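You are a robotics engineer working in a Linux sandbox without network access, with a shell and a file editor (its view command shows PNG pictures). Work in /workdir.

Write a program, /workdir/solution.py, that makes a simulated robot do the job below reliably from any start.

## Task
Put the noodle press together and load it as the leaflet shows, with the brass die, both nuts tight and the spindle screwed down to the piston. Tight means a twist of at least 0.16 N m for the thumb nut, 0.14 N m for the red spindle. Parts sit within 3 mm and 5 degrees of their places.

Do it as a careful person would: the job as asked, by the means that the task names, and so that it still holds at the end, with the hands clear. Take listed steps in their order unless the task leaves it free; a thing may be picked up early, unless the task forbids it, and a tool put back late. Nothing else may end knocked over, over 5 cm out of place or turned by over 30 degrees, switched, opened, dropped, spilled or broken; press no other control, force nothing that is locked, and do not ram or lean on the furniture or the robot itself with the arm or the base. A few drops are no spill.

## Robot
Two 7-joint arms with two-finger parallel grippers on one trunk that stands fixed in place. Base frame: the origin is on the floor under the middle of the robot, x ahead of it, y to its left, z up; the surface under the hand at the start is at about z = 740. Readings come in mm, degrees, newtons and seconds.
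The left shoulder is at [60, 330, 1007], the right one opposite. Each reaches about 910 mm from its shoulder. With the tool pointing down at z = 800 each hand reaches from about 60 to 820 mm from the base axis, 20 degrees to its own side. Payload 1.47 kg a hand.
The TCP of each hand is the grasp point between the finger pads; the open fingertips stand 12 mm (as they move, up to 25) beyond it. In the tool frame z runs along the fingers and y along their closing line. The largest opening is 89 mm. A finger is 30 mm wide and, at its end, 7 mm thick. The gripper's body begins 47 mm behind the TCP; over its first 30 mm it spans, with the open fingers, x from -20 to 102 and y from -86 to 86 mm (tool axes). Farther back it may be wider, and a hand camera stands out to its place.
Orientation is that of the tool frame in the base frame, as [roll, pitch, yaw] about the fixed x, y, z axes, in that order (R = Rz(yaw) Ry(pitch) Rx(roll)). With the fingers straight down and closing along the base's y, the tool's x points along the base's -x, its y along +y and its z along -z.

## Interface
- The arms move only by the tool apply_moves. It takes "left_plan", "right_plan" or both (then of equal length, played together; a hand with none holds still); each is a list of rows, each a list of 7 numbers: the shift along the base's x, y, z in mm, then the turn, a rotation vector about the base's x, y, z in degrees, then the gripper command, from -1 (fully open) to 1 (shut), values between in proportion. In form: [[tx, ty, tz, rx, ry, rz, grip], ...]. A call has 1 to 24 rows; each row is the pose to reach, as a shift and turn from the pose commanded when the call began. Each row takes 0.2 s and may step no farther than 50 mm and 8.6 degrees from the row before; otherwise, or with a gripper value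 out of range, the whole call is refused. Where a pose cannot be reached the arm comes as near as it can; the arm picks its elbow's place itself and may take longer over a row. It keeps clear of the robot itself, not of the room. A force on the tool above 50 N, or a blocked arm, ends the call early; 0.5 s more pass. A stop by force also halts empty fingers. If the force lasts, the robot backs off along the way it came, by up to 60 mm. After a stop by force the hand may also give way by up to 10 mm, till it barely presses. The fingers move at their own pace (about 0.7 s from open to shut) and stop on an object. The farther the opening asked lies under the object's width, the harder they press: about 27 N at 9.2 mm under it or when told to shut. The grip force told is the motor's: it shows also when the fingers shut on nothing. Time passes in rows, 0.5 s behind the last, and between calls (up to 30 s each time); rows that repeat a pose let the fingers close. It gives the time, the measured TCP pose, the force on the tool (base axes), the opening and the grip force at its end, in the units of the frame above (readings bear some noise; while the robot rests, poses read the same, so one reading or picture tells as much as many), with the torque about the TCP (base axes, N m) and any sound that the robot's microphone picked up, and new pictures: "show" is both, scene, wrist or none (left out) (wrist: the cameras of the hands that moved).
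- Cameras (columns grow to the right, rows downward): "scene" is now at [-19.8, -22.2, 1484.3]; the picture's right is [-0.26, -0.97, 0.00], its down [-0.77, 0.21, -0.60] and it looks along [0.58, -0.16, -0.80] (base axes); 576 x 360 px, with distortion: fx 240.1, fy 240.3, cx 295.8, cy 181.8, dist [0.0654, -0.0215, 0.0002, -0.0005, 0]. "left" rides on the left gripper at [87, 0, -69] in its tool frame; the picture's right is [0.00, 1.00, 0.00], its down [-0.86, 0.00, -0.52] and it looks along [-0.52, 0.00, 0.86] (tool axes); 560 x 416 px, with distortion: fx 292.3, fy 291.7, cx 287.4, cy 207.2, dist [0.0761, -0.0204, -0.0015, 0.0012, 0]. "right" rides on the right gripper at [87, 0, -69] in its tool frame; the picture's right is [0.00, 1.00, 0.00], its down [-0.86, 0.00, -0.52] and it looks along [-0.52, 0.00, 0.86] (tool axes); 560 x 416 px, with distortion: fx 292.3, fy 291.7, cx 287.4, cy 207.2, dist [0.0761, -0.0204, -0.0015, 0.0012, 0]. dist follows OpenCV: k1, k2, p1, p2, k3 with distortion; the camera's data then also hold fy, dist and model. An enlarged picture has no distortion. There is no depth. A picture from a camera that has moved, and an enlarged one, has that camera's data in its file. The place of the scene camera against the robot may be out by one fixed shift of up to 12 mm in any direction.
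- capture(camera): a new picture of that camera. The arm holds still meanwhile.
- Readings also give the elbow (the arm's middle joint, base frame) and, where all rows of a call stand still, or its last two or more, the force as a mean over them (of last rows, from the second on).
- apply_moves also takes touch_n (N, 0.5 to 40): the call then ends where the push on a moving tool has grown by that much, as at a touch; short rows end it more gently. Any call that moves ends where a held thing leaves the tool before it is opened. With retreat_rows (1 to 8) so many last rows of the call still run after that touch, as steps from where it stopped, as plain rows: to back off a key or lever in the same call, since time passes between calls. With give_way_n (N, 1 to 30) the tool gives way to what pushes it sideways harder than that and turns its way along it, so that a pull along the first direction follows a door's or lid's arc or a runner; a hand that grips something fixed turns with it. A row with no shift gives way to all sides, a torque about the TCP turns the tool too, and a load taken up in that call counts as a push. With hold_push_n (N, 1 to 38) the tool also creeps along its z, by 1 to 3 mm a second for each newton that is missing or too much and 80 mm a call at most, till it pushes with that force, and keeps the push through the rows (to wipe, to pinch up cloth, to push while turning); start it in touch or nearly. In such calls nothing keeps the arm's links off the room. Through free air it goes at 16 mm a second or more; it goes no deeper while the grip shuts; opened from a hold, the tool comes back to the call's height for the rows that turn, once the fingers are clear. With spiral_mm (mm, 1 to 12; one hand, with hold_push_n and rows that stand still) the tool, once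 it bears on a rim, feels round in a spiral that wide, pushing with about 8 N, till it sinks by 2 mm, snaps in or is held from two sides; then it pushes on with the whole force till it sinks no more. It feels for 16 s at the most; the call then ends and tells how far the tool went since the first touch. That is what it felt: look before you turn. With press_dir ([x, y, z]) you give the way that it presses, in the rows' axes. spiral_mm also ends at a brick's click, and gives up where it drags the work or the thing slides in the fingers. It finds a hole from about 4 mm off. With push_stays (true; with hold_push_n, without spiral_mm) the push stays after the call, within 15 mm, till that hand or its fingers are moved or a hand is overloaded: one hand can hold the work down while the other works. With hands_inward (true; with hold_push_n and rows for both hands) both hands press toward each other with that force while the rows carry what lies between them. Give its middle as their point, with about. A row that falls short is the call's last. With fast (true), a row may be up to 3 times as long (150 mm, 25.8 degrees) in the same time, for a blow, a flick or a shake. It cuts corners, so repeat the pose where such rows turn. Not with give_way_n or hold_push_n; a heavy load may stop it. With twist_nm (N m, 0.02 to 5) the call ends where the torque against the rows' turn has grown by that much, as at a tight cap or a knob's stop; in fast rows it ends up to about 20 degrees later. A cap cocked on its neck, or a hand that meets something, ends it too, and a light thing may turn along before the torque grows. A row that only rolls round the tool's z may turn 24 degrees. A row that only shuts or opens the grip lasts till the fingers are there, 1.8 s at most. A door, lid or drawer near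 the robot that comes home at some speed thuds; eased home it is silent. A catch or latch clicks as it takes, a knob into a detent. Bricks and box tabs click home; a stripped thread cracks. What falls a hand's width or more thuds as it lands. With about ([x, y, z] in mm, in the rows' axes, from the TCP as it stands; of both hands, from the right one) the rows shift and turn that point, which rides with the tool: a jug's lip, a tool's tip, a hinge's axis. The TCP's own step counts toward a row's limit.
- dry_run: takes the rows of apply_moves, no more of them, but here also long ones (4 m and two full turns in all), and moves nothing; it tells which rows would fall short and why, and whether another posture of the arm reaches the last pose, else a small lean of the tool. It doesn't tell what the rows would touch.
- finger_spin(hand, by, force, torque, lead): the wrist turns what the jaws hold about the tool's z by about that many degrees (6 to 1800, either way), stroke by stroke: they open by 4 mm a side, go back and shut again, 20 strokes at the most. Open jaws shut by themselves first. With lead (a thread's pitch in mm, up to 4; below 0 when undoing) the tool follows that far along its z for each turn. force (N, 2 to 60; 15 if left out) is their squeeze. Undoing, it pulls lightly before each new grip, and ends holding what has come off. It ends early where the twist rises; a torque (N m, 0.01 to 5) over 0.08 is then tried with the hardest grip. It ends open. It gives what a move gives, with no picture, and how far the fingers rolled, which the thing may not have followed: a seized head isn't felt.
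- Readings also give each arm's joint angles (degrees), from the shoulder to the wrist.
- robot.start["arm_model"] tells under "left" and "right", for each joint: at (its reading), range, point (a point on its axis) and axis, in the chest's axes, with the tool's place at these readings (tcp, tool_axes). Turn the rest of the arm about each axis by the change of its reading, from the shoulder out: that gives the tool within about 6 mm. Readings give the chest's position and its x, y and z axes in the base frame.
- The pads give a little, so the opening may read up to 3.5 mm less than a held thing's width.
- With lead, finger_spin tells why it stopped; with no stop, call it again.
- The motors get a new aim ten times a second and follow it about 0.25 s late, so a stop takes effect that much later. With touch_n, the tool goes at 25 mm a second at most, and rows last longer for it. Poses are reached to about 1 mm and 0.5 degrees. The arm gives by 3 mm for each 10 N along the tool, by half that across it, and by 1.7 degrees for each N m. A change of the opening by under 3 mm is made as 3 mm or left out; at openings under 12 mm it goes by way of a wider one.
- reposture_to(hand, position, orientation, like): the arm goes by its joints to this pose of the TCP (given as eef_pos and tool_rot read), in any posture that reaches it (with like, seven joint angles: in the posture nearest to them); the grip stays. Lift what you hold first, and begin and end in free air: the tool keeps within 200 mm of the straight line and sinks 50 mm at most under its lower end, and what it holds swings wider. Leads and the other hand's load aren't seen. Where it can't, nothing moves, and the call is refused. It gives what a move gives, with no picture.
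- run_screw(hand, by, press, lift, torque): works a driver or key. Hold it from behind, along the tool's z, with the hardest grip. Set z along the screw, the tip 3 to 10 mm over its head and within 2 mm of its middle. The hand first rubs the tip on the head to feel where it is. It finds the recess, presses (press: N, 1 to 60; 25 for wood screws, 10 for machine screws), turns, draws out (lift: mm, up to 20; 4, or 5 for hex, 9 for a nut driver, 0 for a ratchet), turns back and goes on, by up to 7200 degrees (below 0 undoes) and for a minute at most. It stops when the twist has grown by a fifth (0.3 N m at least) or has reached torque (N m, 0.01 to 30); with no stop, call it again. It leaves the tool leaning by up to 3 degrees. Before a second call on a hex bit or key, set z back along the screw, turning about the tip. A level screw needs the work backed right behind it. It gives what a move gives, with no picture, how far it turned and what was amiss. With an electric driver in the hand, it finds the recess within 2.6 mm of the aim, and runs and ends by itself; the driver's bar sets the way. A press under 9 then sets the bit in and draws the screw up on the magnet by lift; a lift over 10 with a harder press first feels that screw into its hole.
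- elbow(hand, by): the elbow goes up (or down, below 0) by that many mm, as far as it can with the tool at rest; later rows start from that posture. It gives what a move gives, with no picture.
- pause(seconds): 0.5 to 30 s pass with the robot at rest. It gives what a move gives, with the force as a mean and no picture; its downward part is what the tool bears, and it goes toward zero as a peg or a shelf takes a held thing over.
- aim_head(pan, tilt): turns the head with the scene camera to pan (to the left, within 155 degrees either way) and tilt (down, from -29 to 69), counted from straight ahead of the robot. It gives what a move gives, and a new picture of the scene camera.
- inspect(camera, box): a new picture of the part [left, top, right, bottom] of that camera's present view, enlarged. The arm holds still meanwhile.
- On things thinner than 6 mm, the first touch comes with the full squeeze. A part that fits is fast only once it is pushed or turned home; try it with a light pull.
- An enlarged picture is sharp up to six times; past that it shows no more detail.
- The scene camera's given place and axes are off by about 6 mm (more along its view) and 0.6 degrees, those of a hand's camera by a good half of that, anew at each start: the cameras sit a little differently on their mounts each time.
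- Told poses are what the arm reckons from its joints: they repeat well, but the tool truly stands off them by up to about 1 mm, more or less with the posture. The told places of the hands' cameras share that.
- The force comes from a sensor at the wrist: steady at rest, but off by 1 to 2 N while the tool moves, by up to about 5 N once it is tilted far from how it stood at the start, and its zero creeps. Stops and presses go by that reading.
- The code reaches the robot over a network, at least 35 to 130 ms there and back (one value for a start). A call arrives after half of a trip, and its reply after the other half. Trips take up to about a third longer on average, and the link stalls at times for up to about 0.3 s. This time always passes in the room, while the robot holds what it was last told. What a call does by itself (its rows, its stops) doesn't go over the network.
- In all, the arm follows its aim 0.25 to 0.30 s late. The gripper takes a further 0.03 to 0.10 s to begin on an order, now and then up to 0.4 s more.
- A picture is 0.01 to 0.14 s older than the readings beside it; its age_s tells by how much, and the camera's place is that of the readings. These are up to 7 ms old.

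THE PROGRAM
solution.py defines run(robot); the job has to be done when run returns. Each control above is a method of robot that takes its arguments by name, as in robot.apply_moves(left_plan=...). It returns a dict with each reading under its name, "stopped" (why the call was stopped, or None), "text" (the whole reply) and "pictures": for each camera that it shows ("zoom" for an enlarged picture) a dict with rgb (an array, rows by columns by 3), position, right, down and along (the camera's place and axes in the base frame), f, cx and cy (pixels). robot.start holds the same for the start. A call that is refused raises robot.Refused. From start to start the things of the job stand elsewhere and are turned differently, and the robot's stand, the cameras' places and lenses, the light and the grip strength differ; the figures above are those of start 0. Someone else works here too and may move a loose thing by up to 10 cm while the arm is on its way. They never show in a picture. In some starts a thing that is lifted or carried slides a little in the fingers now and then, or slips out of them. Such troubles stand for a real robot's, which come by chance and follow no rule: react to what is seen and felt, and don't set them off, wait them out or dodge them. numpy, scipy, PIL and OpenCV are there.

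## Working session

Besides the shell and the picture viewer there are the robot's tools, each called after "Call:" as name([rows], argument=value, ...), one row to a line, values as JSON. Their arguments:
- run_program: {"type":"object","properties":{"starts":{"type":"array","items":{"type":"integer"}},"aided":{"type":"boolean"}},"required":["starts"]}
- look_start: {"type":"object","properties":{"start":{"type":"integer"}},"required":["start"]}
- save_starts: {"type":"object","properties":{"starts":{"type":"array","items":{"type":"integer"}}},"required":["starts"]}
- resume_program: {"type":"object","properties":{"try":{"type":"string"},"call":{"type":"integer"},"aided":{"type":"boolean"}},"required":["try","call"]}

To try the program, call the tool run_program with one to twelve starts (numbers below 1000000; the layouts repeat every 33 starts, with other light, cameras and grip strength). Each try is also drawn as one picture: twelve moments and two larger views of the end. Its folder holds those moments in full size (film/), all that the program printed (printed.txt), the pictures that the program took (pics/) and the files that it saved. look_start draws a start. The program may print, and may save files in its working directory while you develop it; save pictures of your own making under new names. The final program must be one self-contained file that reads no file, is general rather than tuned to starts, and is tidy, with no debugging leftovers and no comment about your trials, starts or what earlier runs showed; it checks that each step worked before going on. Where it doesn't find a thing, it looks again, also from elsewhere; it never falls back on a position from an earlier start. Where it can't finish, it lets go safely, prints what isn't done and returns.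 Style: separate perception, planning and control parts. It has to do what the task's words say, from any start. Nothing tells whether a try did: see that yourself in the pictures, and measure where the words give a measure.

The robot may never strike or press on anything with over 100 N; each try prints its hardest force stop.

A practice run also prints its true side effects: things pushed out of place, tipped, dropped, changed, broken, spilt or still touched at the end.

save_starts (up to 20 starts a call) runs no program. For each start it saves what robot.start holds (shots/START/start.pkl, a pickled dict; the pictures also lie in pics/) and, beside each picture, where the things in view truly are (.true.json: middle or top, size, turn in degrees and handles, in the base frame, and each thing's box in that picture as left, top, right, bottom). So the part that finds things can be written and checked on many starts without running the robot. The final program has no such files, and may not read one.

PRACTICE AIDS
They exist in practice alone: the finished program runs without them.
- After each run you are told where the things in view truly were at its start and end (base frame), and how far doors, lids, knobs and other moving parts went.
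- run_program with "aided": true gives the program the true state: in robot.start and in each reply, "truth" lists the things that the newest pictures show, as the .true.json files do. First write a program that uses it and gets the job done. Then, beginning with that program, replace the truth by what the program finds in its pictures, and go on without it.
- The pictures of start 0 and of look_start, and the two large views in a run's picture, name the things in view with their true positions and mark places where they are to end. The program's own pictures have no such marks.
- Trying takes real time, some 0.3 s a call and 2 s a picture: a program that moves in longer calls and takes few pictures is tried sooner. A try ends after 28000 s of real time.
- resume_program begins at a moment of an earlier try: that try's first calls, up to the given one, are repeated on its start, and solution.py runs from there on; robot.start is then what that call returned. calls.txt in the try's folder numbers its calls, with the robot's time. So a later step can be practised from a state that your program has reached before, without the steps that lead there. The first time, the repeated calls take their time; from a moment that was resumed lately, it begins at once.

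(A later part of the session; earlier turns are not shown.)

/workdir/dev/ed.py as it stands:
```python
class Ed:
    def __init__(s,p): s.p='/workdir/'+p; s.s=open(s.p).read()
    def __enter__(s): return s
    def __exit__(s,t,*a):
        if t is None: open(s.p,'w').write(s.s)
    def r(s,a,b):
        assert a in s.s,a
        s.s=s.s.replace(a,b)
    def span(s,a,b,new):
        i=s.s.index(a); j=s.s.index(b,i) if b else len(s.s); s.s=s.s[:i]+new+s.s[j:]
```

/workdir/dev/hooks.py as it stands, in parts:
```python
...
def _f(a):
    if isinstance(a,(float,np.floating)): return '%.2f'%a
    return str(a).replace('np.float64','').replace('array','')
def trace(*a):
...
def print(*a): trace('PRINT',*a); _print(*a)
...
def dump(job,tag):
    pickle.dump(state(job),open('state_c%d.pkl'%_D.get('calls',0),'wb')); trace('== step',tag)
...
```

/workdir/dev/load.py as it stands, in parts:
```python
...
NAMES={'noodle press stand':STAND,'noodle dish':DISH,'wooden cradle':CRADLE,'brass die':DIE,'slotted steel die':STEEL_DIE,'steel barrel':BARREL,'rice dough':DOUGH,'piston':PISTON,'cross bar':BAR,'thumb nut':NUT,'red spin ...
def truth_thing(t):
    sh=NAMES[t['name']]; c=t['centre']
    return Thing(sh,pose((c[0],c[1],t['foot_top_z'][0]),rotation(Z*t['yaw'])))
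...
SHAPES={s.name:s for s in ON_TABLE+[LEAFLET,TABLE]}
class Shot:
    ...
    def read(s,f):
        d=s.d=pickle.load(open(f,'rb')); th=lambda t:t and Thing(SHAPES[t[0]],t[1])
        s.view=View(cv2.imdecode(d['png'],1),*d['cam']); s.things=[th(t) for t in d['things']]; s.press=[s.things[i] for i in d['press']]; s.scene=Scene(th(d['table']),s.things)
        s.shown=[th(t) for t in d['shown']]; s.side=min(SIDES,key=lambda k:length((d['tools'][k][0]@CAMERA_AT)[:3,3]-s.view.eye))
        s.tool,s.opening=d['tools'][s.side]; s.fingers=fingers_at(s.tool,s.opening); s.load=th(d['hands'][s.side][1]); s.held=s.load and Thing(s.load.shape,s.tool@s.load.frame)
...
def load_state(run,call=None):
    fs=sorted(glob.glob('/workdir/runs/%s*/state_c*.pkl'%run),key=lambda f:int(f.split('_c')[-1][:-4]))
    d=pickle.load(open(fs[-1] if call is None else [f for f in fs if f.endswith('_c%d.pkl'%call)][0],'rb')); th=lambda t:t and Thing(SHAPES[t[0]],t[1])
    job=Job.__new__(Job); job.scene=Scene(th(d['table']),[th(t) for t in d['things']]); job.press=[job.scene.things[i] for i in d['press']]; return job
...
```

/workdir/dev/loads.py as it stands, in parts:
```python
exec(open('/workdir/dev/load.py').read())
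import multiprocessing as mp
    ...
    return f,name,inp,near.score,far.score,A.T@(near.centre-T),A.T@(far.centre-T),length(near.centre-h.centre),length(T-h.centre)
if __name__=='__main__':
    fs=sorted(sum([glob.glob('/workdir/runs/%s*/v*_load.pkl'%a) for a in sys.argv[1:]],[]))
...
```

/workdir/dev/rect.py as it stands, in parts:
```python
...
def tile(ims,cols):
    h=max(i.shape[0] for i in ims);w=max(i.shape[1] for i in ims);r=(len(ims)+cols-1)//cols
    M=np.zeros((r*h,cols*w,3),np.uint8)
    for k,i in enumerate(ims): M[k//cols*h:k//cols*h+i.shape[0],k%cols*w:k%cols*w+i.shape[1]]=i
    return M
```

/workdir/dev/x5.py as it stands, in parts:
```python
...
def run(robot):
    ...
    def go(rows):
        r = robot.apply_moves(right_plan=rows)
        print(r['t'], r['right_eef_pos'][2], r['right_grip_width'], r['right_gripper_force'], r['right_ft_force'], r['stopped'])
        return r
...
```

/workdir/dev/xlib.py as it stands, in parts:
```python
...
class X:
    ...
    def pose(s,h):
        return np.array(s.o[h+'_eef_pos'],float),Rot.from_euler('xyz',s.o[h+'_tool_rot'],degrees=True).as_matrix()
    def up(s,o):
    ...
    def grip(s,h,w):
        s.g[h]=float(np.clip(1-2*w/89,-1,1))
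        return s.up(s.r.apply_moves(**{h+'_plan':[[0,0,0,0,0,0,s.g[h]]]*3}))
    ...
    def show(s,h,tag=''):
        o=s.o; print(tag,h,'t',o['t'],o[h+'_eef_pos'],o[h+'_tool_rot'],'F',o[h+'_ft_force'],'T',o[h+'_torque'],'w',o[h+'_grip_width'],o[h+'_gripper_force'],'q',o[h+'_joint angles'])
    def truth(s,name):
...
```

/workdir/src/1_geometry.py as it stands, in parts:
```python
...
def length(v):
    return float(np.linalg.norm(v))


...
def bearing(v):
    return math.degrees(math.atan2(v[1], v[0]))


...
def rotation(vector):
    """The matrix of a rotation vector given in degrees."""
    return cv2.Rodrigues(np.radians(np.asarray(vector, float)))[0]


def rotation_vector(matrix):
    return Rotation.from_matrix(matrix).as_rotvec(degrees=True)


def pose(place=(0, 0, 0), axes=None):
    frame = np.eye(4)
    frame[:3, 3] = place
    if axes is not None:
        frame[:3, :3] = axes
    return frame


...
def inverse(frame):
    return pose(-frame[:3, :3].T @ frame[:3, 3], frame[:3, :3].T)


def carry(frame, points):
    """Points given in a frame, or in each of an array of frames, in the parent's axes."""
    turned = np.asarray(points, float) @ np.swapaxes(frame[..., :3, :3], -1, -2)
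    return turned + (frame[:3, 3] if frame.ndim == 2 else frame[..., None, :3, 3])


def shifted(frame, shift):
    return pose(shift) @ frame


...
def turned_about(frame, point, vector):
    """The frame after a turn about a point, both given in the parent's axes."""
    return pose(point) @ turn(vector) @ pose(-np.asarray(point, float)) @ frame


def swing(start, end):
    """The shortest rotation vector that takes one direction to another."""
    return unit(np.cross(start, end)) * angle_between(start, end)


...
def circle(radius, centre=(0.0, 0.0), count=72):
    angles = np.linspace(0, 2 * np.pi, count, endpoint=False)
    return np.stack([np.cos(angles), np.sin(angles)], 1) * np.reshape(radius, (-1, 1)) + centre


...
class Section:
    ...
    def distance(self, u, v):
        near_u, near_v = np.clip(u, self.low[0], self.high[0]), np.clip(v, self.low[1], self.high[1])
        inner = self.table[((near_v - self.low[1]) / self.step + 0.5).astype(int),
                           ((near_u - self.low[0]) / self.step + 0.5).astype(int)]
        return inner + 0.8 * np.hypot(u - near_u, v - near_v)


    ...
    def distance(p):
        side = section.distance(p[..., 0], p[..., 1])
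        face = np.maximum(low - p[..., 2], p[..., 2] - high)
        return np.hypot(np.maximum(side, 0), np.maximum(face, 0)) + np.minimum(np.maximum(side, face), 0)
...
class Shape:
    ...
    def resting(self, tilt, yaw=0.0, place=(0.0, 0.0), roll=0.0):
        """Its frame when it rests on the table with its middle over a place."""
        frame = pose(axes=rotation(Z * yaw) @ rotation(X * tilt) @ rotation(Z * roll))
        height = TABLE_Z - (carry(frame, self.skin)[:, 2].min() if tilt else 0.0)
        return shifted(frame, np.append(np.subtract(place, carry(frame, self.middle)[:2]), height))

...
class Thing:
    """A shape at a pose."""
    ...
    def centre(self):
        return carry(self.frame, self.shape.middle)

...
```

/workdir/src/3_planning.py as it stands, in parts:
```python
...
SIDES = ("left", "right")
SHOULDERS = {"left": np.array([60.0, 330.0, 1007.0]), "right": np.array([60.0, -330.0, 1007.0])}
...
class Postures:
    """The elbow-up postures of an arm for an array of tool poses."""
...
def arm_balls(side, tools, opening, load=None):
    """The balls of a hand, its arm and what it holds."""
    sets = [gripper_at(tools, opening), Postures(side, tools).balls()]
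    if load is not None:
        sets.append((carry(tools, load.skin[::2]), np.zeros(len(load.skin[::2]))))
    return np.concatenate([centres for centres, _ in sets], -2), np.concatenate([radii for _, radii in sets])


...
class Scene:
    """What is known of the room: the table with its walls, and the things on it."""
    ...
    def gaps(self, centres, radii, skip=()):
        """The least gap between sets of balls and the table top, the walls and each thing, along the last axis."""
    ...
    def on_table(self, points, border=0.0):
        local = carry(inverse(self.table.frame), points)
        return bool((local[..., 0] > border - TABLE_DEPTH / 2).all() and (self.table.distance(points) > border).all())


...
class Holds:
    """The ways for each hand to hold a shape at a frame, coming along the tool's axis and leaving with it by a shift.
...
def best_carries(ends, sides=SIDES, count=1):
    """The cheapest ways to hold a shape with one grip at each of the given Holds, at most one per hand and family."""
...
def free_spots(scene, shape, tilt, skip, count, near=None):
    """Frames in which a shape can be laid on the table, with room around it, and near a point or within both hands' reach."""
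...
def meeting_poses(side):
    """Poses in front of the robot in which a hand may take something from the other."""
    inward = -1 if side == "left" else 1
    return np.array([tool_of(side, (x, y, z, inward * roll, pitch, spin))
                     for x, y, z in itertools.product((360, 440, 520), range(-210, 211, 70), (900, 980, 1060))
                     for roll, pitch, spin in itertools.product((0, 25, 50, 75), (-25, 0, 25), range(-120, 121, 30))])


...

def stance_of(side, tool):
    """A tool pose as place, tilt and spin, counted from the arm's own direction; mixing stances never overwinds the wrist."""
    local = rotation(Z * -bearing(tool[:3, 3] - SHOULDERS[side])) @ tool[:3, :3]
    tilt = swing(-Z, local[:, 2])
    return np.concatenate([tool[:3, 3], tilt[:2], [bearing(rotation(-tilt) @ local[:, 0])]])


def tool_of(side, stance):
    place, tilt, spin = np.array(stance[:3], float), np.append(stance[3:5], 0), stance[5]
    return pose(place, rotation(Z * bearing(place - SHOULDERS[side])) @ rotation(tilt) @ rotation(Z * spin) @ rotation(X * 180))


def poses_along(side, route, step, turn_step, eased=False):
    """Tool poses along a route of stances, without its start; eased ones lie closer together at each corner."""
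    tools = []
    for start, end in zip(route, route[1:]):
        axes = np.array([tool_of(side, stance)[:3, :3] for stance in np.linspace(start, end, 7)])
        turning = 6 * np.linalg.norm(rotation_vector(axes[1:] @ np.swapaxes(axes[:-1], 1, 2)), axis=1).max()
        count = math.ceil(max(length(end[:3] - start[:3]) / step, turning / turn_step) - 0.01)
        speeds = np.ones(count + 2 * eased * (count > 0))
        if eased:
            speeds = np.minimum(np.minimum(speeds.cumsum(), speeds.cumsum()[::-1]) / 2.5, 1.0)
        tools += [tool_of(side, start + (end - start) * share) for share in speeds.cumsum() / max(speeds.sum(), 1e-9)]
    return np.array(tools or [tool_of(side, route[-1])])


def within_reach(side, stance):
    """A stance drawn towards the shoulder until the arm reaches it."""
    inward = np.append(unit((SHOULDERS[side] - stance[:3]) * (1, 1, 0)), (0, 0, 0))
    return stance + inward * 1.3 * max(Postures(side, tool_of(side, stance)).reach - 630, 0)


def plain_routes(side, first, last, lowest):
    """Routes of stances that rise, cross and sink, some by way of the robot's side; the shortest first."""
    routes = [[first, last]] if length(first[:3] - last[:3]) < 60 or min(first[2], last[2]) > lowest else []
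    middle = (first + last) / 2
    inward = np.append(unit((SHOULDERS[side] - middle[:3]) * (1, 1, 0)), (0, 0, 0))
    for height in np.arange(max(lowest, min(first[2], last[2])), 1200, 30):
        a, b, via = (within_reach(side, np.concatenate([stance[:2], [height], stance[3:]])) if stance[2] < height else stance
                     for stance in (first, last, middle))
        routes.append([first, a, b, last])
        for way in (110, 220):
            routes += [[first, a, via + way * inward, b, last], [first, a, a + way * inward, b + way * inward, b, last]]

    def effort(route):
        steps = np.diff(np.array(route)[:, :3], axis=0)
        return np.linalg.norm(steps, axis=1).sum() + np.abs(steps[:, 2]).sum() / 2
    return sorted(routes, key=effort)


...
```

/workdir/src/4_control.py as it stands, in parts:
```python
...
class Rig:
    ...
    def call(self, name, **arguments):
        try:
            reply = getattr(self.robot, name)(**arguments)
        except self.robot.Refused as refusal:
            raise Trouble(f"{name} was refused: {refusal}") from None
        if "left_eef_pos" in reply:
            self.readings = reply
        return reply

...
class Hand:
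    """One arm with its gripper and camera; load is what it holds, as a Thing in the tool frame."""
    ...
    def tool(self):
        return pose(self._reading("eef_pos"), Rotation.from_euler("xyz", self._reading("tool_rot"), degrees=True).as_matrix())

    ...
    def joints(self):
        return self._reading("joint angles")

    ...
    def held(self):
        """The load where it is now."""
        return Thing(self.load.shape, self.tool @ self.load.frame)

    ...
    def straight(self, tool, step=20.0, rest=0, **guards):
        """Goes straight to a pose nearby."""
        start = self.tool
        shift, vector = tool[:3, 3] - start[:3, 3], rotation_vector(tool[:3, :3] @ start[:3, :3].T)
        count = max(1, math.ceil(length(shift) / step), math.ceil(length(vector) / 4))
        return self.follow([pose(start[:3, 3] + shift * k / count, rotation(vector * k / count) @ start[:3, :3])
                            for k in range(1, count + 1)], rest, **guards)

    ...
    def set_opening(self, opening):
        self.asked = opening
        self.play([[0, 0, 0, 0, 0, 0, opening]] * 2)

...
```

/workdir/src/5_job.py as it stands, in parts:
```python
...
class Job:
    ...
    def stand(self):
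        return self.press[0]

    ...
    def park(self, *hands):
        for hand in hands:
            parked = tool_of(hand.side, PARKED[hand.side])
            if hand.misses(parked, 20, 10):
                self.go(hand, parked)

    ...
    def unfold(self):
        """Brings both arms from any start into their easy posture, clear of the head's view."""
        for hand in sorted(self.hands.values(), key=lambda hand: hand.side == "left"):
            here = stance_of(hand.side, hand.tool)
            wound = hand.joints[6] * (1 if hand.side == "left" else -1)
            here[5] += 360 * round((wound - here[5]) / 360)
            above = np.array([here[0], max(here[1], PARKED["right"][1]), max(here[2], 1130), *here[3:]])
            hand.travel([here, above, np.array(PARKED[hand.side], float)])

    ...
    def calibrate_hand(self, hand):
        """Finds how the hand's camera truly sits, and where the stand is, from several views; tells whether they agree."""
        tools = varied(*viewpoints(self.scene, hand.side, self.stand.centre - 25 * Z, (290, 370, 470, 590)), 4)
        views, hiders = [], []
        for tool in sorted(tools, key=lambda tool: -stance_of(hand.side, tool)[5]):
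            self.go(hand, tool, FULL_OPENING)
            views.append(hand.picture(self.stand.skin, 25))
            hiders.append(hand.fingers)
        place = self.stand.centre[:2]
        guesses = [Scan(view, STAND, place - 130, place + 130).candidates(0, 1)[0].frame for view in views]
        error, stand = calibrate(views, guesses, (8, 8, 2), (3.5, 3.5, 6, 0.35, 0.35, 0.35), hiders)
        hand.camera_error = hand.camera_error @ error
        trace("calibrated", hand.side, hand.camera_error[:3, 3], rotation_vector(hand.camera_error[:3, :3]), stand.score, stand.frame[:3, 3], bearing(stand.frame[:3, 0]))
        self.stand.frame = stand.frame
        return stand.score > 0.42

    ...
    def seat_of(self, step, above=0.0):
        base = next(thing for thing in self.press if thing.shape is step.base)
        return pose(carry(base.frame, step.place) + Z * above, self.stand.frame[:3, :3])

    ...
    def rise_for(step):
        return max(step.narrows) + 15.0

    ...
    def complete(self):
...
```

```bash
cd /workdir; export OMP_NUM_THREADS=1; cat > /tmp/r2.py <<'E'
exec(open('/workdir/dev/load.py').read())
fs=sorted(glob.glob('/workdir/runs/026_start9/state_c*.pkl'),key=lambda f:int(f.split('_c')[-1][:-4]))
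job=load_state('026_start9',int(fs[0].split('_c')[-1][:-4]))
def rep(H):
    for w in best_carries([H],count=3):
        T=w.frames[0]@w.grip.frame; P=Postures(w.side,T); print('   ',round(w.cost,1),w.side,w.grip.family,stance_of(w.side,T),P.reach,P.joints, job.scene.gaps(*arm_balls(w.side,T,44),[nut]))
for p in ((862,95),(886,-66)):
  nut=Thing(NUT,NUT.resting(0,0,p)); job.scene.things=[t for t in job.scene.things if t.shape is not NUT]+[nut]
  for sl in (0,.5,1):
    for skip in ([nut],[nut,job.stand]):
        print(p,sl,len(skip)); rep(Holds(job.scene,NUT,nut.frame,np.array([-20,0,20]),skip,slack=sl))
E
python3 /tmp/r2.py; grep " J " runs/026_start9/log.txt | awk -F'[ []' '$2>=205 && $2<=226' | cut -c1-230
```

```text
(862, 95) 0 1
(862, 95) 0 2
    8.1 left (0, 37, 180) [855.94  95.   773.09  10.48 -35.49  16.45] 632.2860588444515 [-17.53  72.38   0.    48.93  25.26  25.13 -37.29] [  6.04  30.    23.95 -17.09]
    8.1 left (0, -37, 0) [855.94  95.   773.09  10.48 -35.49  16.45] 632.2860588444515 [-17.53  72.38   0.    48.93  25.26  25.13 -37.29] [  6.04  30.    23.95 -17.09]
    8.1 left (0, -30, 0) [851.04  97.94 771.4    0.71 -29.99   1.35] 637.8916284026475 [-16.46  73.76   0.    44.05   1.37  32.21  -2.43] [ 4.25 30.   18.56 -2.87]
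(862, 95) 0.5 1
(862, 95) 0.5 2
    7.4 left (0, -30, 0) [852.01  97.68 769.67   0.71 -29.99   1.35] 639.0507769193615 [-16.46  74.53   0.    42.89   1.36  32.59  -2.41] [ 2.52 30.   18.96 -3.22]
    7.4 left (0, 30, 180) [852.01  97.68 769.67   0.71 -29.99   1.35] 639.0507769193615 [-16.46  74.53   0.    42.89   1.36  32.59  -2.41] [ 2.52 30.   18.96 -3.22]
    7.9 left (0, 37, 180) [855.94  95.   773.09  10.48 -35.49  16.45] 632.2860588444515 [-17.53  72.38   0.    48.93  25.26  25.13 -37.29] [  6.04  30.    23.95 -17.09]
(862, 95) 1 1
    8.5 left (0, -30, 0) [852.01  97.68 769.67   0.71 -29.99   1.35] 639.0507769193615 [-16.46  74.53   0.    42.89   1.36  32.59  -2.41] [ 2.52 30.   18.96 -3.22]
    8.5 left (0, 30, 180) [852.01  97.68 769.67   0.71 -29.99   1.35] 639.0507769193615 [-16.46  74.53   0.    42.89   1.36  32.59  -2.41] [ 2.52 30.   18.96 -3.22]
(862, 95) 1 2
    7.1 left (0, -30, 0) [852.01  97.68 769.67   0.71 -29.99   1.35] 639.0507769193615 [-16.46  74.53   0.    42.89   1.36  32.59  -2.41] [ 2.52 30.   18.96 -3.22]
    7.1 left (0, 30, 180) [852.01  97.68 769.67   0.71 -29.99   1.35] 639.0507769193615 [-16.46  74.53   0.    42.89   1.36  32.59  -2.41] [ 2.52 30.   18.96 -3.22]
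    7.7 left (0, 37, 180) [855.94  95.   773.09  10.48 -35.49  16.45] 632.2860588444515 [-17.53  72.38   0.    48.93  25.26  25.13 -37.29] [  6.04  30.    23.95 -17.09]
(886, -66) 0 1
    14.2 right (0, 60, 180) [874.93 -77.07 770.02  27.94 -53.1   27.76] 637.9797938313541 [  14.12   79.2     0.     43.96   88.46   26.4  -104.92] [ 5.78 30.   15.09 30.  ]
    14.2 right (0, -60, 0) [874.93 -77.07 770.02  27.94 -53.1   27.76] 637.979793831354 [  14.12   79.2     0.     43.96   88.46   26.4  -104.92] [ 5.78 30.   15.09 30.  ]
(886, -66) 0 2
    14.2 right (0, 60, 180) [874.93 -77.07 770.02  27.94 -53.1   27.76] 637.9797938313541 [  14.12   79.2     0.     43.96   88.46   26.4  -104.92] [ 5.78 30.   15.09 30.  ]
    14.2 right (0, -60, 0) [874.93 -77.07 770.02  27.94 -53.1   27.76] 637.979793831354 [  14.12   79.2     0.     43.96   88.46   26.4  -104.92] [ 5.78 30.   15.09 30.  ]
(886, -66) 0.5 1
    13.3 right (0, 60, 180) [876.16 -75.84 769.02  27.89 -53.12  27.7 ] 639.0611324022249 [  14.11   80.08    0.     42.88   88.05   26.41 -104.47] [ 4.78 30.   15.39 30.  ]
    13.3 right (0, -60, 0) [876.16 -75.84 769.02  27.89 -53.12  27.7 ] 639.061132402225 [  14.11   80.08    0.     42.88   88.05   26.41 -104.47] [ 4.78 30.   15.39 30.  ]
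(886, -66) 0.5 2
    13.3 right (0, 60, 180) [876.16 -75.84 769.02  27.89 -53.12  27.7 ] 639.0611324022249 [  14.11   80.08    0.     42.88   88.05   26.41 -104.47] [ 4.78 30.   15.39 30.  ]
    13.3 right (0, -60, 0) [876.16 -75.84 769.02  27.89 -53.12  27.7 ] 639.061132402225 [  14.11   80.08    0.     42.88   88.05   26.41 -104.47] [ 4.78 30.   15.39 30.  ]
(886, -66) 1 1
    11.4 right (0, -45, 0) [869.95 -66.   767.8  -13.95 -42.78 -18.05] 642.2268386356285 [ 19.07  79.94   0.    39.32 -38.53  21.77  50.22] [ 1.3 30.  30.  30.  30. ]
    11.4 right (0, 45, 180) [869.95 -66.   767.8  -13.95 -42.78 -18.05] 642.2268386356285 [ 19.07  79.94   0.    39.32 -38.53  21.77  50.22] [ 1.3 30.  30.  30.  30. ]
    13.1 right (0, 60, 180) [876.16 -75.84 769.02  27.89 -53.12  27.7 ] 639.0611324022249 [  14.11   80.08    0.     42.88   88.05   26.41 -104.47] [ 4.78 30.   15.39 30.  ]
(886, -66) 1 2
    11.4 right (0, -45, 0) [869.95 -66.   767.8  -13.95 -42.78 -18.05] 642.2268386356285 [ 19.07  79.94   0.    39.32 -38.53  21.77  50.22] [ 1.3 30.  30.  30.  30. ]
    11.4 right (0, 45, 180) [869.95 -66.   767.8  -13.95 -42.78 -18.05] 642.2268386356285 [ 19.07  79.94   0.    39.32 -38.53  21.77  50.22] [ 1.3 30.  30.  30.  30. ]
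    13.1 right (0, 60, 180) [876.16 -75.84 769.02  27.89 -53.12  27.7 ] 639.0611324022249 [  14.11   80.08    0.     42.88   88.05   26.41 -104.47] [ 4.78 30.   15.39 30.  ]
[207 405s]    J r [807. -64. 806. -20. -56. -20.] q [ 52.  73. -56.  78. -43. -12.  99.] nat [  20.   57.    0.   74. -118.   19.  130.] elbow [ 272. -130. 1067.] [ 318. -238. 1123.]
[215 417s]    J r [871. -67. 808. -18. -57. -18.] q [ 14.  73.   8.  48. -94.  17.  96.] nat [  19.   72.    0.   58. -116.   18.  126.] elbow [ 345. -252. 1044.] [ 338. -234. 1050.]
[217 424s]    J r [ 532.  194. 1008.   43.  -36.   49.] q [-15.  74.  88.  89. -41.  40. -40.] nat [ 37.  29.   0.  87.  65.  53. -97.] elbow [ 345. -354. 1088.] [ 211. -217. 1237.]
[218 427s]    J r [504. 216. 809.  48. -34.  54.] q [-11.  93.  78.  88. -44.  32. -59.] nat [  39.   49.    0.   85.   80.   53. -125.] elbow [ 356. -334.  980.] [ 260. -169. 1158.]
[219 428s]    J r [504. 216. 809.  48. -34.  54.] q [-11.  93.  78.  88. -44.  32. -59.] nat [  39.   49.    0.   85.   80.   53. -125.] elbow [ 356. -334.  980.] [ 260. -170. 1158.]
[221 434s]    J r [675. 217. 998.  34. -48.  35.] q [  1.  75.  77.  61. -43.  32. -33.] nat [ 36.  50.   0.  59.  63.  39. -82.] elbow [ 345. -272. 1070.] [ 269. -180. 1156.]
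[222 435s]    J r [675. 217. 998.  34. -48.  35.] q [  1.  75.  77.  61. -43.  32. -33.] nat [ 36.  50.   0.  59.  63.  39. -82.] elbow [ 345. -272. 1070.] [ 269. -180. 1156.]
[224 437s]    J r [675. 218. 999.  34. -48.  35.] q [  2.  75.  77.  61. -43.  32. -33.] nat [ 36.  50.   0.  59.  63.  39. -81.] elbow [ 345. -271. 1070.] [ 270. -180. 1156.]
```

```bash
cd /workdir; export OMP_NUM_THREADS=1; cat > dev/layouts.py <<'E'
exec(open('/workdir/dev/load.py').read())
L={}
for s in range(20):
    ds=[d for k in (s,s+33) for d in glob.glob('/workdir/runs/02[567]_start%d'%k) if glob.glob(d+'/state_c*') and glob.glob(d+'/v*.pkl')]
    d=sorted(ds)[-1]
    st=pickle.load(open(sorted(glob.glob(d+'/state_c*.pkl'),key=lambda f:int(f.split('_c')[-1][:-4]))[0],'rb'))
    tr=[t for f in glob.glob('/workdir/shots/%d/pics/*.true.json'%s) for t in json.load(open(f))['things']]
    for f in sorted(glob.glob(d+'/v*.pkl')): tr+=pickle.load(open(f,'rb'))['truth'] or []
    T=[]
    for t in tr:
        if t['name'] in NAMES and t['foot_top_z'][0]<750:
            sh=NAMES[t['name']]; same=[o for o in T if o.shape is sh]
            if len(same)<(2 if sh is NUT else 1) and all(length(o.centre-t['centre'])>25 for o in same):
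                th=truth_thing(t)
                if sh is SPINDLE:
                    c=[f for n,f in st['things'] if n=='spindle']
                    th=Thing(sh,c[0] if c else sh.resting(71,t['yaw'],t['centre'][:2]))
                T.append(th)
    T+=[Thing(LEAFLET,f) for n,f in st['things'] if n=='leaflet']
    L[s]=(st['table'][1],[(t.shape.name,t.frame) for t in T]); tf=st['table'][1]
    loc=np.array([carry(inverse(tf),t.centre) for t in T if t.shape in PINCHES])
    print(s,d[-11:],len(T),tf[:2,3].round(),round(bearing(tf[:3,0])),'stand',carry(inverse(tf),T[0].centre)[:2].round(),loc.min(0)[:2].round(),loc.max(0)[:2].round(),[carry(inverse(tf),t.frame[:3,3])[:2].round() for t in T if t.shape is LEAFLET],[sh.name for sh in collections.Counter(ON_TABLE)-collections.Counter(t.shape for t in T)])
pickle.dump(L,open('/workdir/dev/layouts.pkl','wb'))
E
python3 dev/layouts.py
```

```text
0 /027_start0 15 [ 594. -278.] -10 stand [-103.  195.] [-296. -242.] [ 10. 483.] [array([ 66., 363.])] []
1 027_start34 15 [ 741. -187.] -10 stand [-141.  159.] [-288. -271.] [ 26. 478.] [array([ 79., 283.])] []
2 /027_start2 15 [649.   2.] 4 stand [-201.  132.] [-314. -250.] [105. 474.] [array([ 78., 360.])] []
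3 027_start36 15 [ 697. -217.] -4 stand [-111.  157.] [-292. -322.] [ 55. 460.] [array([ 76., 283.])] []
4 /027_start4 15 [ 610. -282.] -12 stand [-140.  152.] [-297. -236.] [ 53. 410.] [array([ 45., 235.])] []
5 /026_start5 15 [706.  61.] 13 stand [-44. 159.] [-297. -266.] [119. 499.] [array([ 96., 307.])] []
6 027_start39 15 [ 717. -202.] -3 stand [-100.  217.] [-322. -264.] [ 92. 487.] [array([102., 273.])] []
7 027_start40 15 [708. 136.] 14 stand [-133.  182.] [-297. -262.] [ 14. 476.] [array([ 90., 258.])] []
8 027_start41 15 [ 654. -267.] -10 stand [-133.  180.] [-268. -308.] [ 99. 577.] [array([117., 275.])] []
9 /026_start9 15 [785.  -1.] 4 stand [-95. 157.] [-287. -308.] [ 97. 409.] [array([ 59., 372.])] []
10 026_start10 15 [ 780. -216.] -4 stand [-125.  251.] [-297. -271.] [ 64. 557.] [array([ 45., 232.])] []
11 027_start11 15 [ 681. -125.] -8 stand [-101.  135.] [-303. -292.] [131. 437.] [array([ 98., 295.])] []
12 026_start12 15 [ 770. -221.] -7 stand [-120.  237.] [-309. -188.] [ 31. 561.] [array([100., 372.])] []
13 026_start13 15 [ 659. -238.] 7 stand [-202.  170.] [-305. -278.] [ 20. 519.] [array([ 87., 271.])] []
14 027_start14 15 [ 698. -288.] -8 stand [-137.  162.] [-316. -274.] [ 94. 460.] [array([ 71., 396.])] []
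15 026_start15 15 [ 612. -321.] -12 stand [-187.  180.] [-287. -279.] [ 32. 480.] [array([ 34., 320.])] []
16 026_start16 15 [ 648. -139.] -2 stand [-121.  159.] [-338. -297.] [ 89. 446.] [array([ 38., 431.])] []
17 027_start17 15 [821. -43.] 2 stand [-207.  198.] [-311. -268.] [-51. 484.] [array([ 56., 420.])] []
18 026_start18 15 [ 738. -253.] -6 stand [-181.  162.] [-314. -315.] [-27. 474.] [array([124., 254.])] []
19 027_start19 15 [699.  27.] 7 stand [-128.  140.] [-297. -290.] [ -7. 451.] [array([ 82., 370.])] []
```

```bash
cd /workdir; export OMP_NUM_THREADS=1; cat > dev/sim.py <<'E'
"""Offline planning test: kinematic robot, perfect perception. usage: sim.py seed0 seed1 [v]"""
exec(open('/workdir/dev/load.py').read())
import traceback
L=pickle.load(open('/workdir/dev/layouts.pkl','rb'))
LOG=[]
def trace(*a): LOG.append(' '.join(str(x) for x in a).replace('np.float64',''))
dump=lambda *a:0
_p=print
def print(*a): LOG.append('PRINT '+' '.join(map(str,a)))
def layout(seed):
    r=np.random.default_rng(seed)
    while True:
        a,b=(seed,seed) if seed<20 else r.integers(20,size=2)
        M=L[b][0]@inverse(L[a][0]); M[2,3]=0
        T=[Thing(SHAPES[n],M@f) for n,f in L[a][1]]; sc=Scene(Thing(TABLE,L[b][0]),T)
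        if seed>=20:
            for t in T:
                if t.shape in PINCHES:
                    for _ in range(20):
                        sh=np.append(r.uniform(-1,1,2)*(70 if r.random()<.2 else 15),0); n=Thing(t.shape,shifted(turned_about(t.frame,t.centre,Z*r.uniform(-180,180)),sh))
                        if min(min(o.distance(n.skin).min(),n.distance(o.skin).min()) for o in T if o is not t)>14 and sc.on_table(n.skin,10): t.frame=n.frame; break
        if max(min(length(t.centre-s) for s in SHOULDERS.values()) for t in T if t.shape in PINCHES)<908: return sc
class Fake:
    class Refused(Exception): pass
    def __init__(s):
        s.T={k:tool_of(k,PARKED[k]) for k in SIDES}; s.o={k:89. for k in SIDES}; s.w={k:0 for k in SIDES}; s.t=0; s.start=s.read()
    def read(s):
        r={'t':s.t,'stopped':None}
        for k in SIDES:
            P=Postures(k,s.T[k])
            r.update({k+'_eef_pos':s.T[k][:3,3],k+'_tool_rot':Rotation.from_matrix(s.T[k][:3,:3]).as_euler('xyz',degrees=True),k+'_grip_width':max(s.o[k],s.w[k]),k+'_gripper_force':20.*(s.w[k]>s.o[k]),
                k+'_joint angles':P.readings,k+'_elbow':P.elbow,k+'_ft_force':[0,0,0],k+'_torque':[0,0,0]})
        return r
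    def apply_moves(s,**a):
        for k in SIDES:
            if k+'_plan' in a:
                o=s.T[k]
                for row in a[k+'_plan']:
                    n=pose(o[:3,3]+row[:3],rotation(row[3:6])@o[:3,:3]); d=inverse(s.T[k])@n
                    assert length(d[:3,3])<=50 and length(rotation_vector(d[:3,:3]))<=8.6,'step'
                    if Postures(k,n).reach>646: trace('OVERREACH',k,Postures(k,n).reach)
                    s.T[k]=n; s.o[k]=(1-row[6])*44.5; s.t+=.2
                    if s.o[k]>s.w[k]+1: s.w[k]=0
        s.t+=.6
        return s.read()
Hand.picture=lambda *a:None
_close=Hand.close_on
def close_on(h,shape,tool,width):
    h.straight(tool); h.rig.robot.w[h.side]=width; h.rig.robot.o[h.side]=0; h.set_opening(width-4.5 if shape is DOUGH else 0)
Hand.close_on=close_on
Hand.screw=lambda *a:0.3
Hand.feel_down=lambda h,z,*a:h.straight(shifted(h.tool,Z*(z-h.tool[2,3]))) or True
fit_thing=lambda v,t,*a,**k:Thing(t.shape,t.frame,1)
best_fit=lambda v,s,f,*a,**k:Thing(s,f[0],1)
class Sim(Job):
    def look_for(s,hand,thing): return True
    def measure_load(s,*a): return 0
    def measure_press(s,*a): pass
    def confirm(s,*a): pass
    def find(s,*a): s.last_seen=None
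    def forget(s,t): pass
    def insert(s,hand,step): hand.straight(shifted(hand.tool,Z*(s.seat_of(step,step.fall)[2,3]-hand.held.frame[2,3])))
def go(seed):
    LOG.clear(); job=Sim(Fake()); job.scene=layout(seed); job.press=job.scene.of(STAND); t0=time.time(); res='ok'
    try: job.complete(); job.park(*job.hands.values())
    except Trouble as t: res='FAIL %s'%t
    except Exception: res='CRASH '+traceback.format_exc()[-600:]
    return job,res,time.time()-t0
if __name__=='__main__':
  for seed in (range(int(sys.argv[1]),int(sys.argv[2])) if sys.argv[1].isdigit() else eval(sys.argv[1])):
    job,res,dt=go(seed)
    sb=collections.Counter(l[15:] for l in LOG if 'setback' in l)
    _p(seed,res,'cpu %.0f t %.0f'%(dt,job.rig.robot.t),'wind',sum('winding' in l for l in LOG),'over',sum('OVERR' in l for l in LOG),dict(sb),
       ('stand',job.stand.centre[:2].round(),round(bearing(job.stand.frame[:3,0])),[(t.shape.name,t.centre[:2].round(),round(bearing(t.frame[:3,0]))) for t in job.scene.things if t not in job.press and t.shape.name in res]) if res!='ok' else '',flush=True)
    if sys.argv[-1]=='v': _p('\n'.join(l[:200] for l in LOG))
E
python3 dev/sim.py 0 10 > /tmp/s0.txt & python3 dev/sim.py 10 20 > /tmp/s1.txt; wait; cat /tmp/s0.txt /tmp/s1.txt
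```

```text
0 ok cpu 16 t 243 wind 0 over 0 {} 
1 FAIL there is no free way for the right hand cpu 36 t 256 wind 10 over 0 {'there is no free way for the right hand': 10} ('stand', array([629.,  -6.]), -89, [])
2 ok cpu 16 t 291 wind 0 over 0 {} 
3 ok cpu 12 t 232 wind 1 over 0 {} 
4 ok cpu 11 t 239 wind 0 over 0 {} 
5 FAIL no hand can bring the cross bar to its place cpu 10 t 116 wind 0 over 0 {'no hand can bring the cross bar to its place': 10} ('stand', array([626., 206.]), 108, [('cross bar', array([838.,  16.]), -71)])
6 ok cpu 14 t 267 wind 0 over 0 {} 
7 ok cpu 15 t 262 wind 0 over 0 {} 
8 ok cpu 8 t 234 wind 0 over 0 {} 
9 FAIL no hand can bring the thumb nut to its place cpu 35 t 227 wind 1 over 0 {'no hand can bring the thumb nut to its place': 10} ('stand', array([680., 150.]), 91, [('thumb nut', array([862.,  95.]), 2)])
10 ok cpu 16 t 277 wind 0 over 0 {} 
11 ok cpu 12 t 255 wind 0 over 0 {} 
12 ok cpu 11 t 234 wind 0 over 0 {} 
13 ok cpu 12 t 223 wind 0 over 0 {} 
14 ok cpu 10 t 236 wind 0 over 0 {} 
15 ok cpu 12 t 254 wind 0 over 0 {} 
16 ok cpu 11 t 253 wind 0 over 0 {} 
17 ok cpu 11 t 275 wind 0 over 0 {} 
18 ok cpu 12 t 258 wind 0 over 0 {} 
19 FAIL no hand can bring the spindle to its place cpu 29 t 208 wind 0 over 0 {'no hand can bring the spindle to its place': 10} ('stand', array([554., 150.]), -81, [('spindle', array([673., 176.]), 106)])
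```

```bash
cd /workdir; export OMP_NUM_THREADS=1; python3 - <<'E'
import sys; sys.path.insert(0,'dev')
from ed import Ed
with Ed('src/3_planning.py') as e:
    e.span("def stance_of(side, tool):","def within_reach(",'''def stance_of(side, tool):
    """A tool pose as place, tilt against the arm's direction, and roll of the wrist; mixing stances never overwinds it."""
    axis = rotation(Z * -bearing(tool[:3, 3] - SHOULDERS[side])) @ tool[:3, 2]
    return np.concatenate([tool[:3, 3], swing(-Z, axis)[:2], Postures(side, tool).joints[6:]])


def tool_of(side, stance):
    """The tool pose of a stance, or of each in an array."""
    stance = np.asarray(stance, float)
    outward = stance[..., :3] - SHOULDERS[side]
    tool = np.tile(np.eye(4), stance.shape[:-1] + (1, 1))
    tool[..., :3, 3] = stance[..., :3]
    tool[..., :3, :3] = (Rotation.from_rotvec(Z * np.arctan2(outward[..., 1:2], outward[..., :1]))
                         * Rotation.from_rotvec(stance[..., 3:] * (1, 1, 0), degrees=True)).as_matrix() @ rotation(X * 180)
    roll = stance[..., 5:] - Postures(side, tool).joints[..., 6:]
    tool[..., :3, :3] = tool[..., :3, :3] @ Rotation.from_rotvec(Z * roll, degrees=True).as_matrix()
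    return tool


def poses_along(side, route, step, turn_step, eased=False):
    """Tool poses along a route of stances, without its start; eased ones lie closer together at each corner."""
    stances = []
    for start, end in zip(route, route[1:]):
        shares = np.linspace(0, 1, 40)
        axes = tool_of(side, start + np.outer(shares, end - start))[:, :3, :3]
        turns = np.linalg.norm(rotation_vector(axes[1:] @ np.swapaxes(axes[:-1], 1, 2)), axis=1)
        run = np.append(0, np.maximum(turns / turn_step, length(end[:3] - start[:3]) * shares[1] / step).cumsum())
        if run[-1] > 0.01:
            speeds = np.ones(math.ceil(run[-1]) + 2 * eased)
            if eased:
                speeds = np.minimum(np.minimum(speeds.cumsum(), speeds.cumsum()[::-1]) / 2.5, 1.0)
            stances += list(start + np.outer(np.interp(speeds.cumsum() / speeds.sum(), run / run[-1], shares), end - start))
    return tool_of(side, stances or route[-1:])


''')
    e.r('''    return np.array([tool_of(side, (x, y, z, inward * roll, pitch, spin))
                     for x, y, z in itertools.product((360, 440, 520), range(-210, 211, 70), (900, 980, 1060))
                     for roll, pitch, spin in itertools.product((0, 25, 50, 75), (-25, 0, 25), range(-120, 121, 30))])''',
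'''    return tool_of(side, list(itertools.product((360, 440, 520), range(-210, 211, 70), (900, 980, 1060),
                                                inward * np.arange(0, 76, 25), (-25, 0, 25), range(-120, 121, 30))))''')
    e.r('''        routes.append([first, a, b, last])
        for way in (110, 220):
            routes += [[first, a, via + way * inward, b, last], [first, a, a + way * inward, b + way * inward, b, last]]
''','''        routes += [[first, a, b, last], [first, a, a * upright, b * upright, b, last]]
        for way in (110, 220):
            routes += [[first, a, via + way * inward, b, last], [first, a, a + way * inward, b + way * inward, b, last],
                       [first, a, a * upright + way * inward, b * upright + way * inward, b, last]]
''')
    e.r("    middle = (first + last) / 2\n","    middle, upright = (first + last) / 2, np.array([1, 1, 1, 0.6, 0.3, 1])\n")
with Ed('src/5_job.py') as e:
    e.r('wound = hand.joints[6] * (1 if hand.side == "left" else -1)','wound = hand.joints[6] * (-1 if hand.side == "left" else 1)')
    e.r("key=lambda tool: -stance_of(hand.side, tool)[5]","key=lambda tool: stance_of(hand.side, tool)[5]")
E
cat > /tmp/r3.py <<'E'
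exec(open('/workdir/dev/load.py').read())
for side in SIDES:
    for st in ((500,100,900,20,-30,100),(500,-100,900,0,0,-120),(500,-100,900,0,0,200)): print(stance_of(side,tool_of(side,st)))
for s in range(20):
    d=pickle.load(open('/workdir/shots/%d/start.pkl'%s,'rb'))
    if s<3: print(d['left_joint angles'],d['right_joint angles'])
E
python3 /tmp/r3.py; python3 dev/sim.py 0 10 > /tmp/s0.txt & python3 dev/sim.py 10 20 > /tmp/s1.txt; wait; cat /tmp/s0.txt /tmp/s1.txt | cut -c1-200
```

```text
[500. 100. 900.  20. -30. 100.]
[ 500. -100.  900.   -0.   -0. -120.]
[ 500. -100.  900.   -0.   -0. -160.]
[500. 100. 900.  20. -30. 100.]
[ 500. -100.  900.   -0.    0. -120.]
[ 500. -100.  900.   -0.    0. -160.]
[35.7, -9.5, 4.3, 111.3, 0.7, 78.2, -140.3] [-63.8, -25.2, 42.3, 118.0, 16.9, 81.6, 153.1]
[28.2, -1.4, 4.2, 112.1, 0.1, 69.3, -147.7] [87.3, -44.2, -46.1, 116.6, -30.3, 96.4, -133.1]
[42.0, -25.3, -19.9, 120.8, -8.4, 83.2, -155.1] [39.1, -11.7, -0.3, 108.4, -0.1, 83.4, -141.3]
0 ok cpu 15 t 241 wind 0 over 0 {} 
1 ok cpu 12 t 254 wind 0 over 0 {} 
2 ok cpu 18 t 288 wind 0 over 0 {} 
3 ok cpu 15 t 231 wind 1 over 0 {} 
4 ok cpu 14 t 238 wind 0 over 0 {} 
5 FAIL no hand can bring the cross bar to its place cpu 12 t 115 wind 0 over 0 {'no hand can bring the cross bar to its place': 10} ('stand', array([626., 206.]), 108, [('cross bar', array([838.,  16.
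6 ok cpu 15 t 267 wind 0 over 0 {} 
7 ok cpu 17 t 260 wind 0 over 0 {} 
8 ok cpu 13 t 232 wind 0 over 0 {} 
9 FAIL no hand can bring the thumb nut to its place cpu 47 t 226 wind 1 over 0 {'no hand can bring the thumb nut to its place': 10} ('stand', array([680., 150.]), 91, [('thumb nut', array([862.,  95.]
10 ok cpu 15 t 275 wind 0 over 0 {} 
11 ok cpu 12 t 254 wind 0 over 0 {} 
12 ok cpu 12 t 235 wind 0 over 0 {} 
13 ok cpu 14 t 223 wind 0 over 0 {} 
14 ok cpu 13 t 233 wind 0 over 0 {} 
15 ok cpu 14 t 253 wind 0 over 0 {} 
16 ok cpu 12 t 252 wind 0 over 0 {} 
17 ok cpu 14 t 271 wind 0 over 0 {} 
18 ok cpu 14 t 257 wind 0 over 0 {} 
19 FAIL no hand can bring the spindle to its place cpu 34 t 207 wind 0 over 0 {'no hand can bring the spindle to its place': 10} ('stand', array([554., 150.]), -81, [('spindle', array([673., 176.]), 1
```

```bash
cd /workdir; export OMP_NUM_THREADS=1; timeout 570 python3 dev/sim.py 20 70 > /tmp/s0.txt & timeout 570 python3 dev/sim.py 70 120 > /tmp/s1.txt; wait; cat /tmp/s0.txt /tmp/s1.txt | wc -l; cat /tmp/s0.txt /tmp/s1.txt | grep -v "over 0 {}" | sed "s/{'no hand can.*10}//" | cut -c1-260
```

```text
63
39 FAIL no hand can bring the spindle to its place cpu 46 t 243 wind 0 over 0  ('stand', array([661., -68.]), -92, [('spindle', array([788., -69.]), -171)])
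52 FAIL no hand can bring the spindle to its place cpu 32 t 236 wind 0 over 0  ('stand', array([660., -67.]), -95, [('spindle', array([767., -81.]), 152)])
71 FAIL no hand can bring the spindle to its place cpu 44 t 208 wind 0 over 0  ('stand', array([549., 169.]), -75, [('spindle', array([674., 194.]), -55)])
86 FAIL the cradle doesn't come to lie well cpu 99 t 549 wind 0 over 0 {"the cradle doesn't come to lie well": 10} ('stand', array([660., -67.]), -95, [('cradle', array([710., 230.]), 90)])
93 FAIL no hand can bring the spindle to its place cpu 35 t 210 wind 0 over 0  ('stand', array([554., 150.]), -81, [('spindle', array([667., 168.]), 90)])
```

```bash
cd /workdir; export OMP_NUM_THREADS=1; cat > /tmp/r4.py <<'E'
__name__='x'; exec(open('/workdir/dev/sim.py').read()); print=_p
def rep(sc,H,th):
    for w in best_carries([H],count=2):
        T=w.frames[0]@w.grip.frame; P=Postures(w.side,T); print('   ',round(w.cost,1),w.side,w.grip.family,stance_of(w.side,T).round(),P.reach.round(),P.joints.round(), sc.gaps(*arm_balls(w.side,T,44),[th]))
for seed in (19,39,52,71,93):
    sc=layout(seed); th=sc.of(SPINDLE)[0]
    for sl in (0,.7):
        print(seed,sl,carry(inverse(sc.of(STAND)[0].frame),th.centre).round()); rep(sc,Holds(sc,SPINDLE,th.frame,Z*40,[th],slack=sl),th)
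sc=layout(86); job=Sim(Fake()); job.scene=sc; job.press=sc.of(STAND); th=sc.of(CRADLE)[0]
for sl in (0,.7):
    print(86,sl); rep(sc,Holds(sc,CRADLE,job.seat_of(STEPS[1]),Z*job.rise_for(STEPS[1]),[th],slack=sl),th)
print([(t.shape.name,carry(inverse(job.stand.frame),t.centre).round()) for t in sc.things])
E
python3 /tmp/r4.py
```

```text
19 0 [ -7. 121.  13.]
19 0.7 [ -7. 121.  13.]
    6.6 left (1, 60, 180) [658. 185. 771. -30.  -1.  14.] 555.0 [ -5.  46.   0.  86. -35.  58.  14.] [-3.61 30.   19.8   1.57]
    6.6 left (1, -60, 0) [658. 185. 771. -30.  -1.  14.] 555.0 [ -5.  46.   0.  86. -35.  58.  14.] [-3.61 30.   19.8   1.57]
39 0 [ -3. 126.  13.]
39 0.7 [ -3. 126.  13.]
52 0 [  5. 108.  13.]
52 0.7 [  5. 108.  13.]
71 0 [  8. 127.  13.]
71 0.7 [  8. 127.  13.]
    5.5 left (0, -90, 180) [655. 193. 778. -33. -11.  -8.] 517.0 [ -3.  40.   0.  98. -49.  48.  -8.] [ 2.25 30.    3.9  11.16]
    5.5 left (0, 90, 0) [655. 193. 778. -33. -11.  -8.] 517.0 [ -3.  40.   0.  98. -49.  48.  -8.] [ 2.25 30.    3.9  11.16]
93 0 [ -0. 115.  13.]
    6.8 left (0, -75, 0) [681. 179. 777. -28.  -8.  30.] 548.0 [ -6.  45.   0.  88. -39.  50.  30.] [ 2.53 30.   10.14  1.97]
    6.8 left (0, 75, 180) [681. 179. 777. -28.  -8.  30.] 548.0 [ -6.  45.   0.  88. -39.  50.  30.] [ 2.53 30.   10.14  1.97]
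93 0.7 [ -0. 115.  13.]
    5.4 left (0, 75, 180) [681. 179. 777. -28.  -8.  30.] 548.0 [ -6.  45.   0.  88. -39.  50.  30.] [ 2.53 30.   10.14  1.97]
    5.4 left (0, -75, 0) [681. 179. 777. -28.  -8.  30.] 548.0 [ -6.  45.   0.  88. -39.  50.  30.] [ 2.53 30.   10.14  1.97]
86 0
    3.2 right (0, -10, 0) [631. -67. 841.   9.  -5. -70.] 538.0 [ 22.  35.   0.  91.  12.  50. -70.] [30.   30.    3.25 30.  ]
    3.2 right (0, 5, 0) [631. -64. 829.  -4.   3. -56.] 570.0 [ 26.  41.   0.  80.  -5.  61. -56.] [30.   30.    4.75 30.  ]
86 0.7
    2.7 right (0, -10, 0) [631. -67. 841.   9.  -5. -70.] 538.0 [ 22.  35.   0.  91.  12.  50. -70.] [30.   30.    3.25 30.  ]
    2.7 right (0, 0, 0) [631. -64. 841.  -0.  -0. -60.] 560.0 [ 25.  38.   0.  84.  -0.  58. -60.] [30.   30.    2.75 30.  ]
[('stand', array([  0.,   0., 108.])), ('dish', array([-122., -157.,   19.])), ('cradle', array([-304.,  120.,    8.])), ('brass die', array([-258., -115.,   10.])), ('barrel', array([ 209., -134.,   35.])), ('dough', array([ 232., -198.,   25.])), ('piston', array([433., -25.,  17.])), ('cross bar', array([247., -10.,   8.])), ('thumb nut', array([ 101., -148.,    8.])), ('thumb nut', array([203., 125.,   8.])), ('spindle', array([  6., 116.,  13.])), ('dough board', array([ 338., -144.,    2.])), ('spindle rest', array([318.,  61.,  15.])), ('steel die', array([-422., -103.,   10.])), ('leaflet', array([-224.,  217.,  136.]))]
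```

```bash
cd /workdir; export OMP_NUM_THREADS=1; cat >> dev/load.py <<'E'
def top(sc,extra=(),s=.8):
    im=np.full((int(900*s),int(1600*s),3),255,np.uint8)
    P=lambda p:(int((800-p[1])*s),int((1100-p[0])*s))
    for t,c in [(t,(0,0,0)) for t in sc.things+[sc.table]]+[(t,(0,0,255)) for t in extra]:
        for p in t.skin: cv2.circle(im,P(p),1,c,-1)
    return im
E
cat > /tmp/r4.py <<'E'
__name__='x'; exec(open('/workdir/dev/sim.py').read()); print=_p
sc=layout(86); job=Sim(Fake()); job.scene=sc; job.press=sc.of(STAND); th=sc.of(CRADLE)[0]; sc.things.remove(sc.of(DISH)[0])
puts=Holds(sc,CRADLE,job.seat_of(STEPS[1]),Z*job.rise_for(STEPS[1]),[th]); picks=Holds(sc,CRADLE,th.frame,Z*40,[th])
sp=free_spots(sc,CRADLE,0,[th],8)
for f in sp:
    there=Holds(sc,CRADLE,f,Z*40,[th]); print(f[:2,3],bearing(f[:3,0]),[(w.side,w.cost) for w in best_carries([picks,there])],[(w.side,w.cost) for w in best_carries([there,puts])])
cv2.imwrite('/tmp/a.png',top(sc,[Thing(CRADLE,f) for f in sp]))
E
python3 /tmp/r4.py
```

```text
[710. 230.] 90.0 [('left', np.float64(7.073848448740206))] []
[740. 200.] 45.0 [('left', np.float64(6.6131289910983355))] []
[740. 170.] 135.0 [('left', np.float64(6.714676144040011))] []
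[740. 320.] 45.0 [('left', np.float64(6.559578475138213))] []
[740. 140.] 0.0 [('left', np.float64(6.532104111058702))] []
[770. 320.] 135.0 [('left', np.float64(6.820428254956397))] []
[740. 260.] 0.0 [('left', np.float64(6.498277456294284))] []
[620. 110.] 0.0 [('left', np.float64(6.862002108300045))] [('right', np.float64(6.31126561815402))]
```

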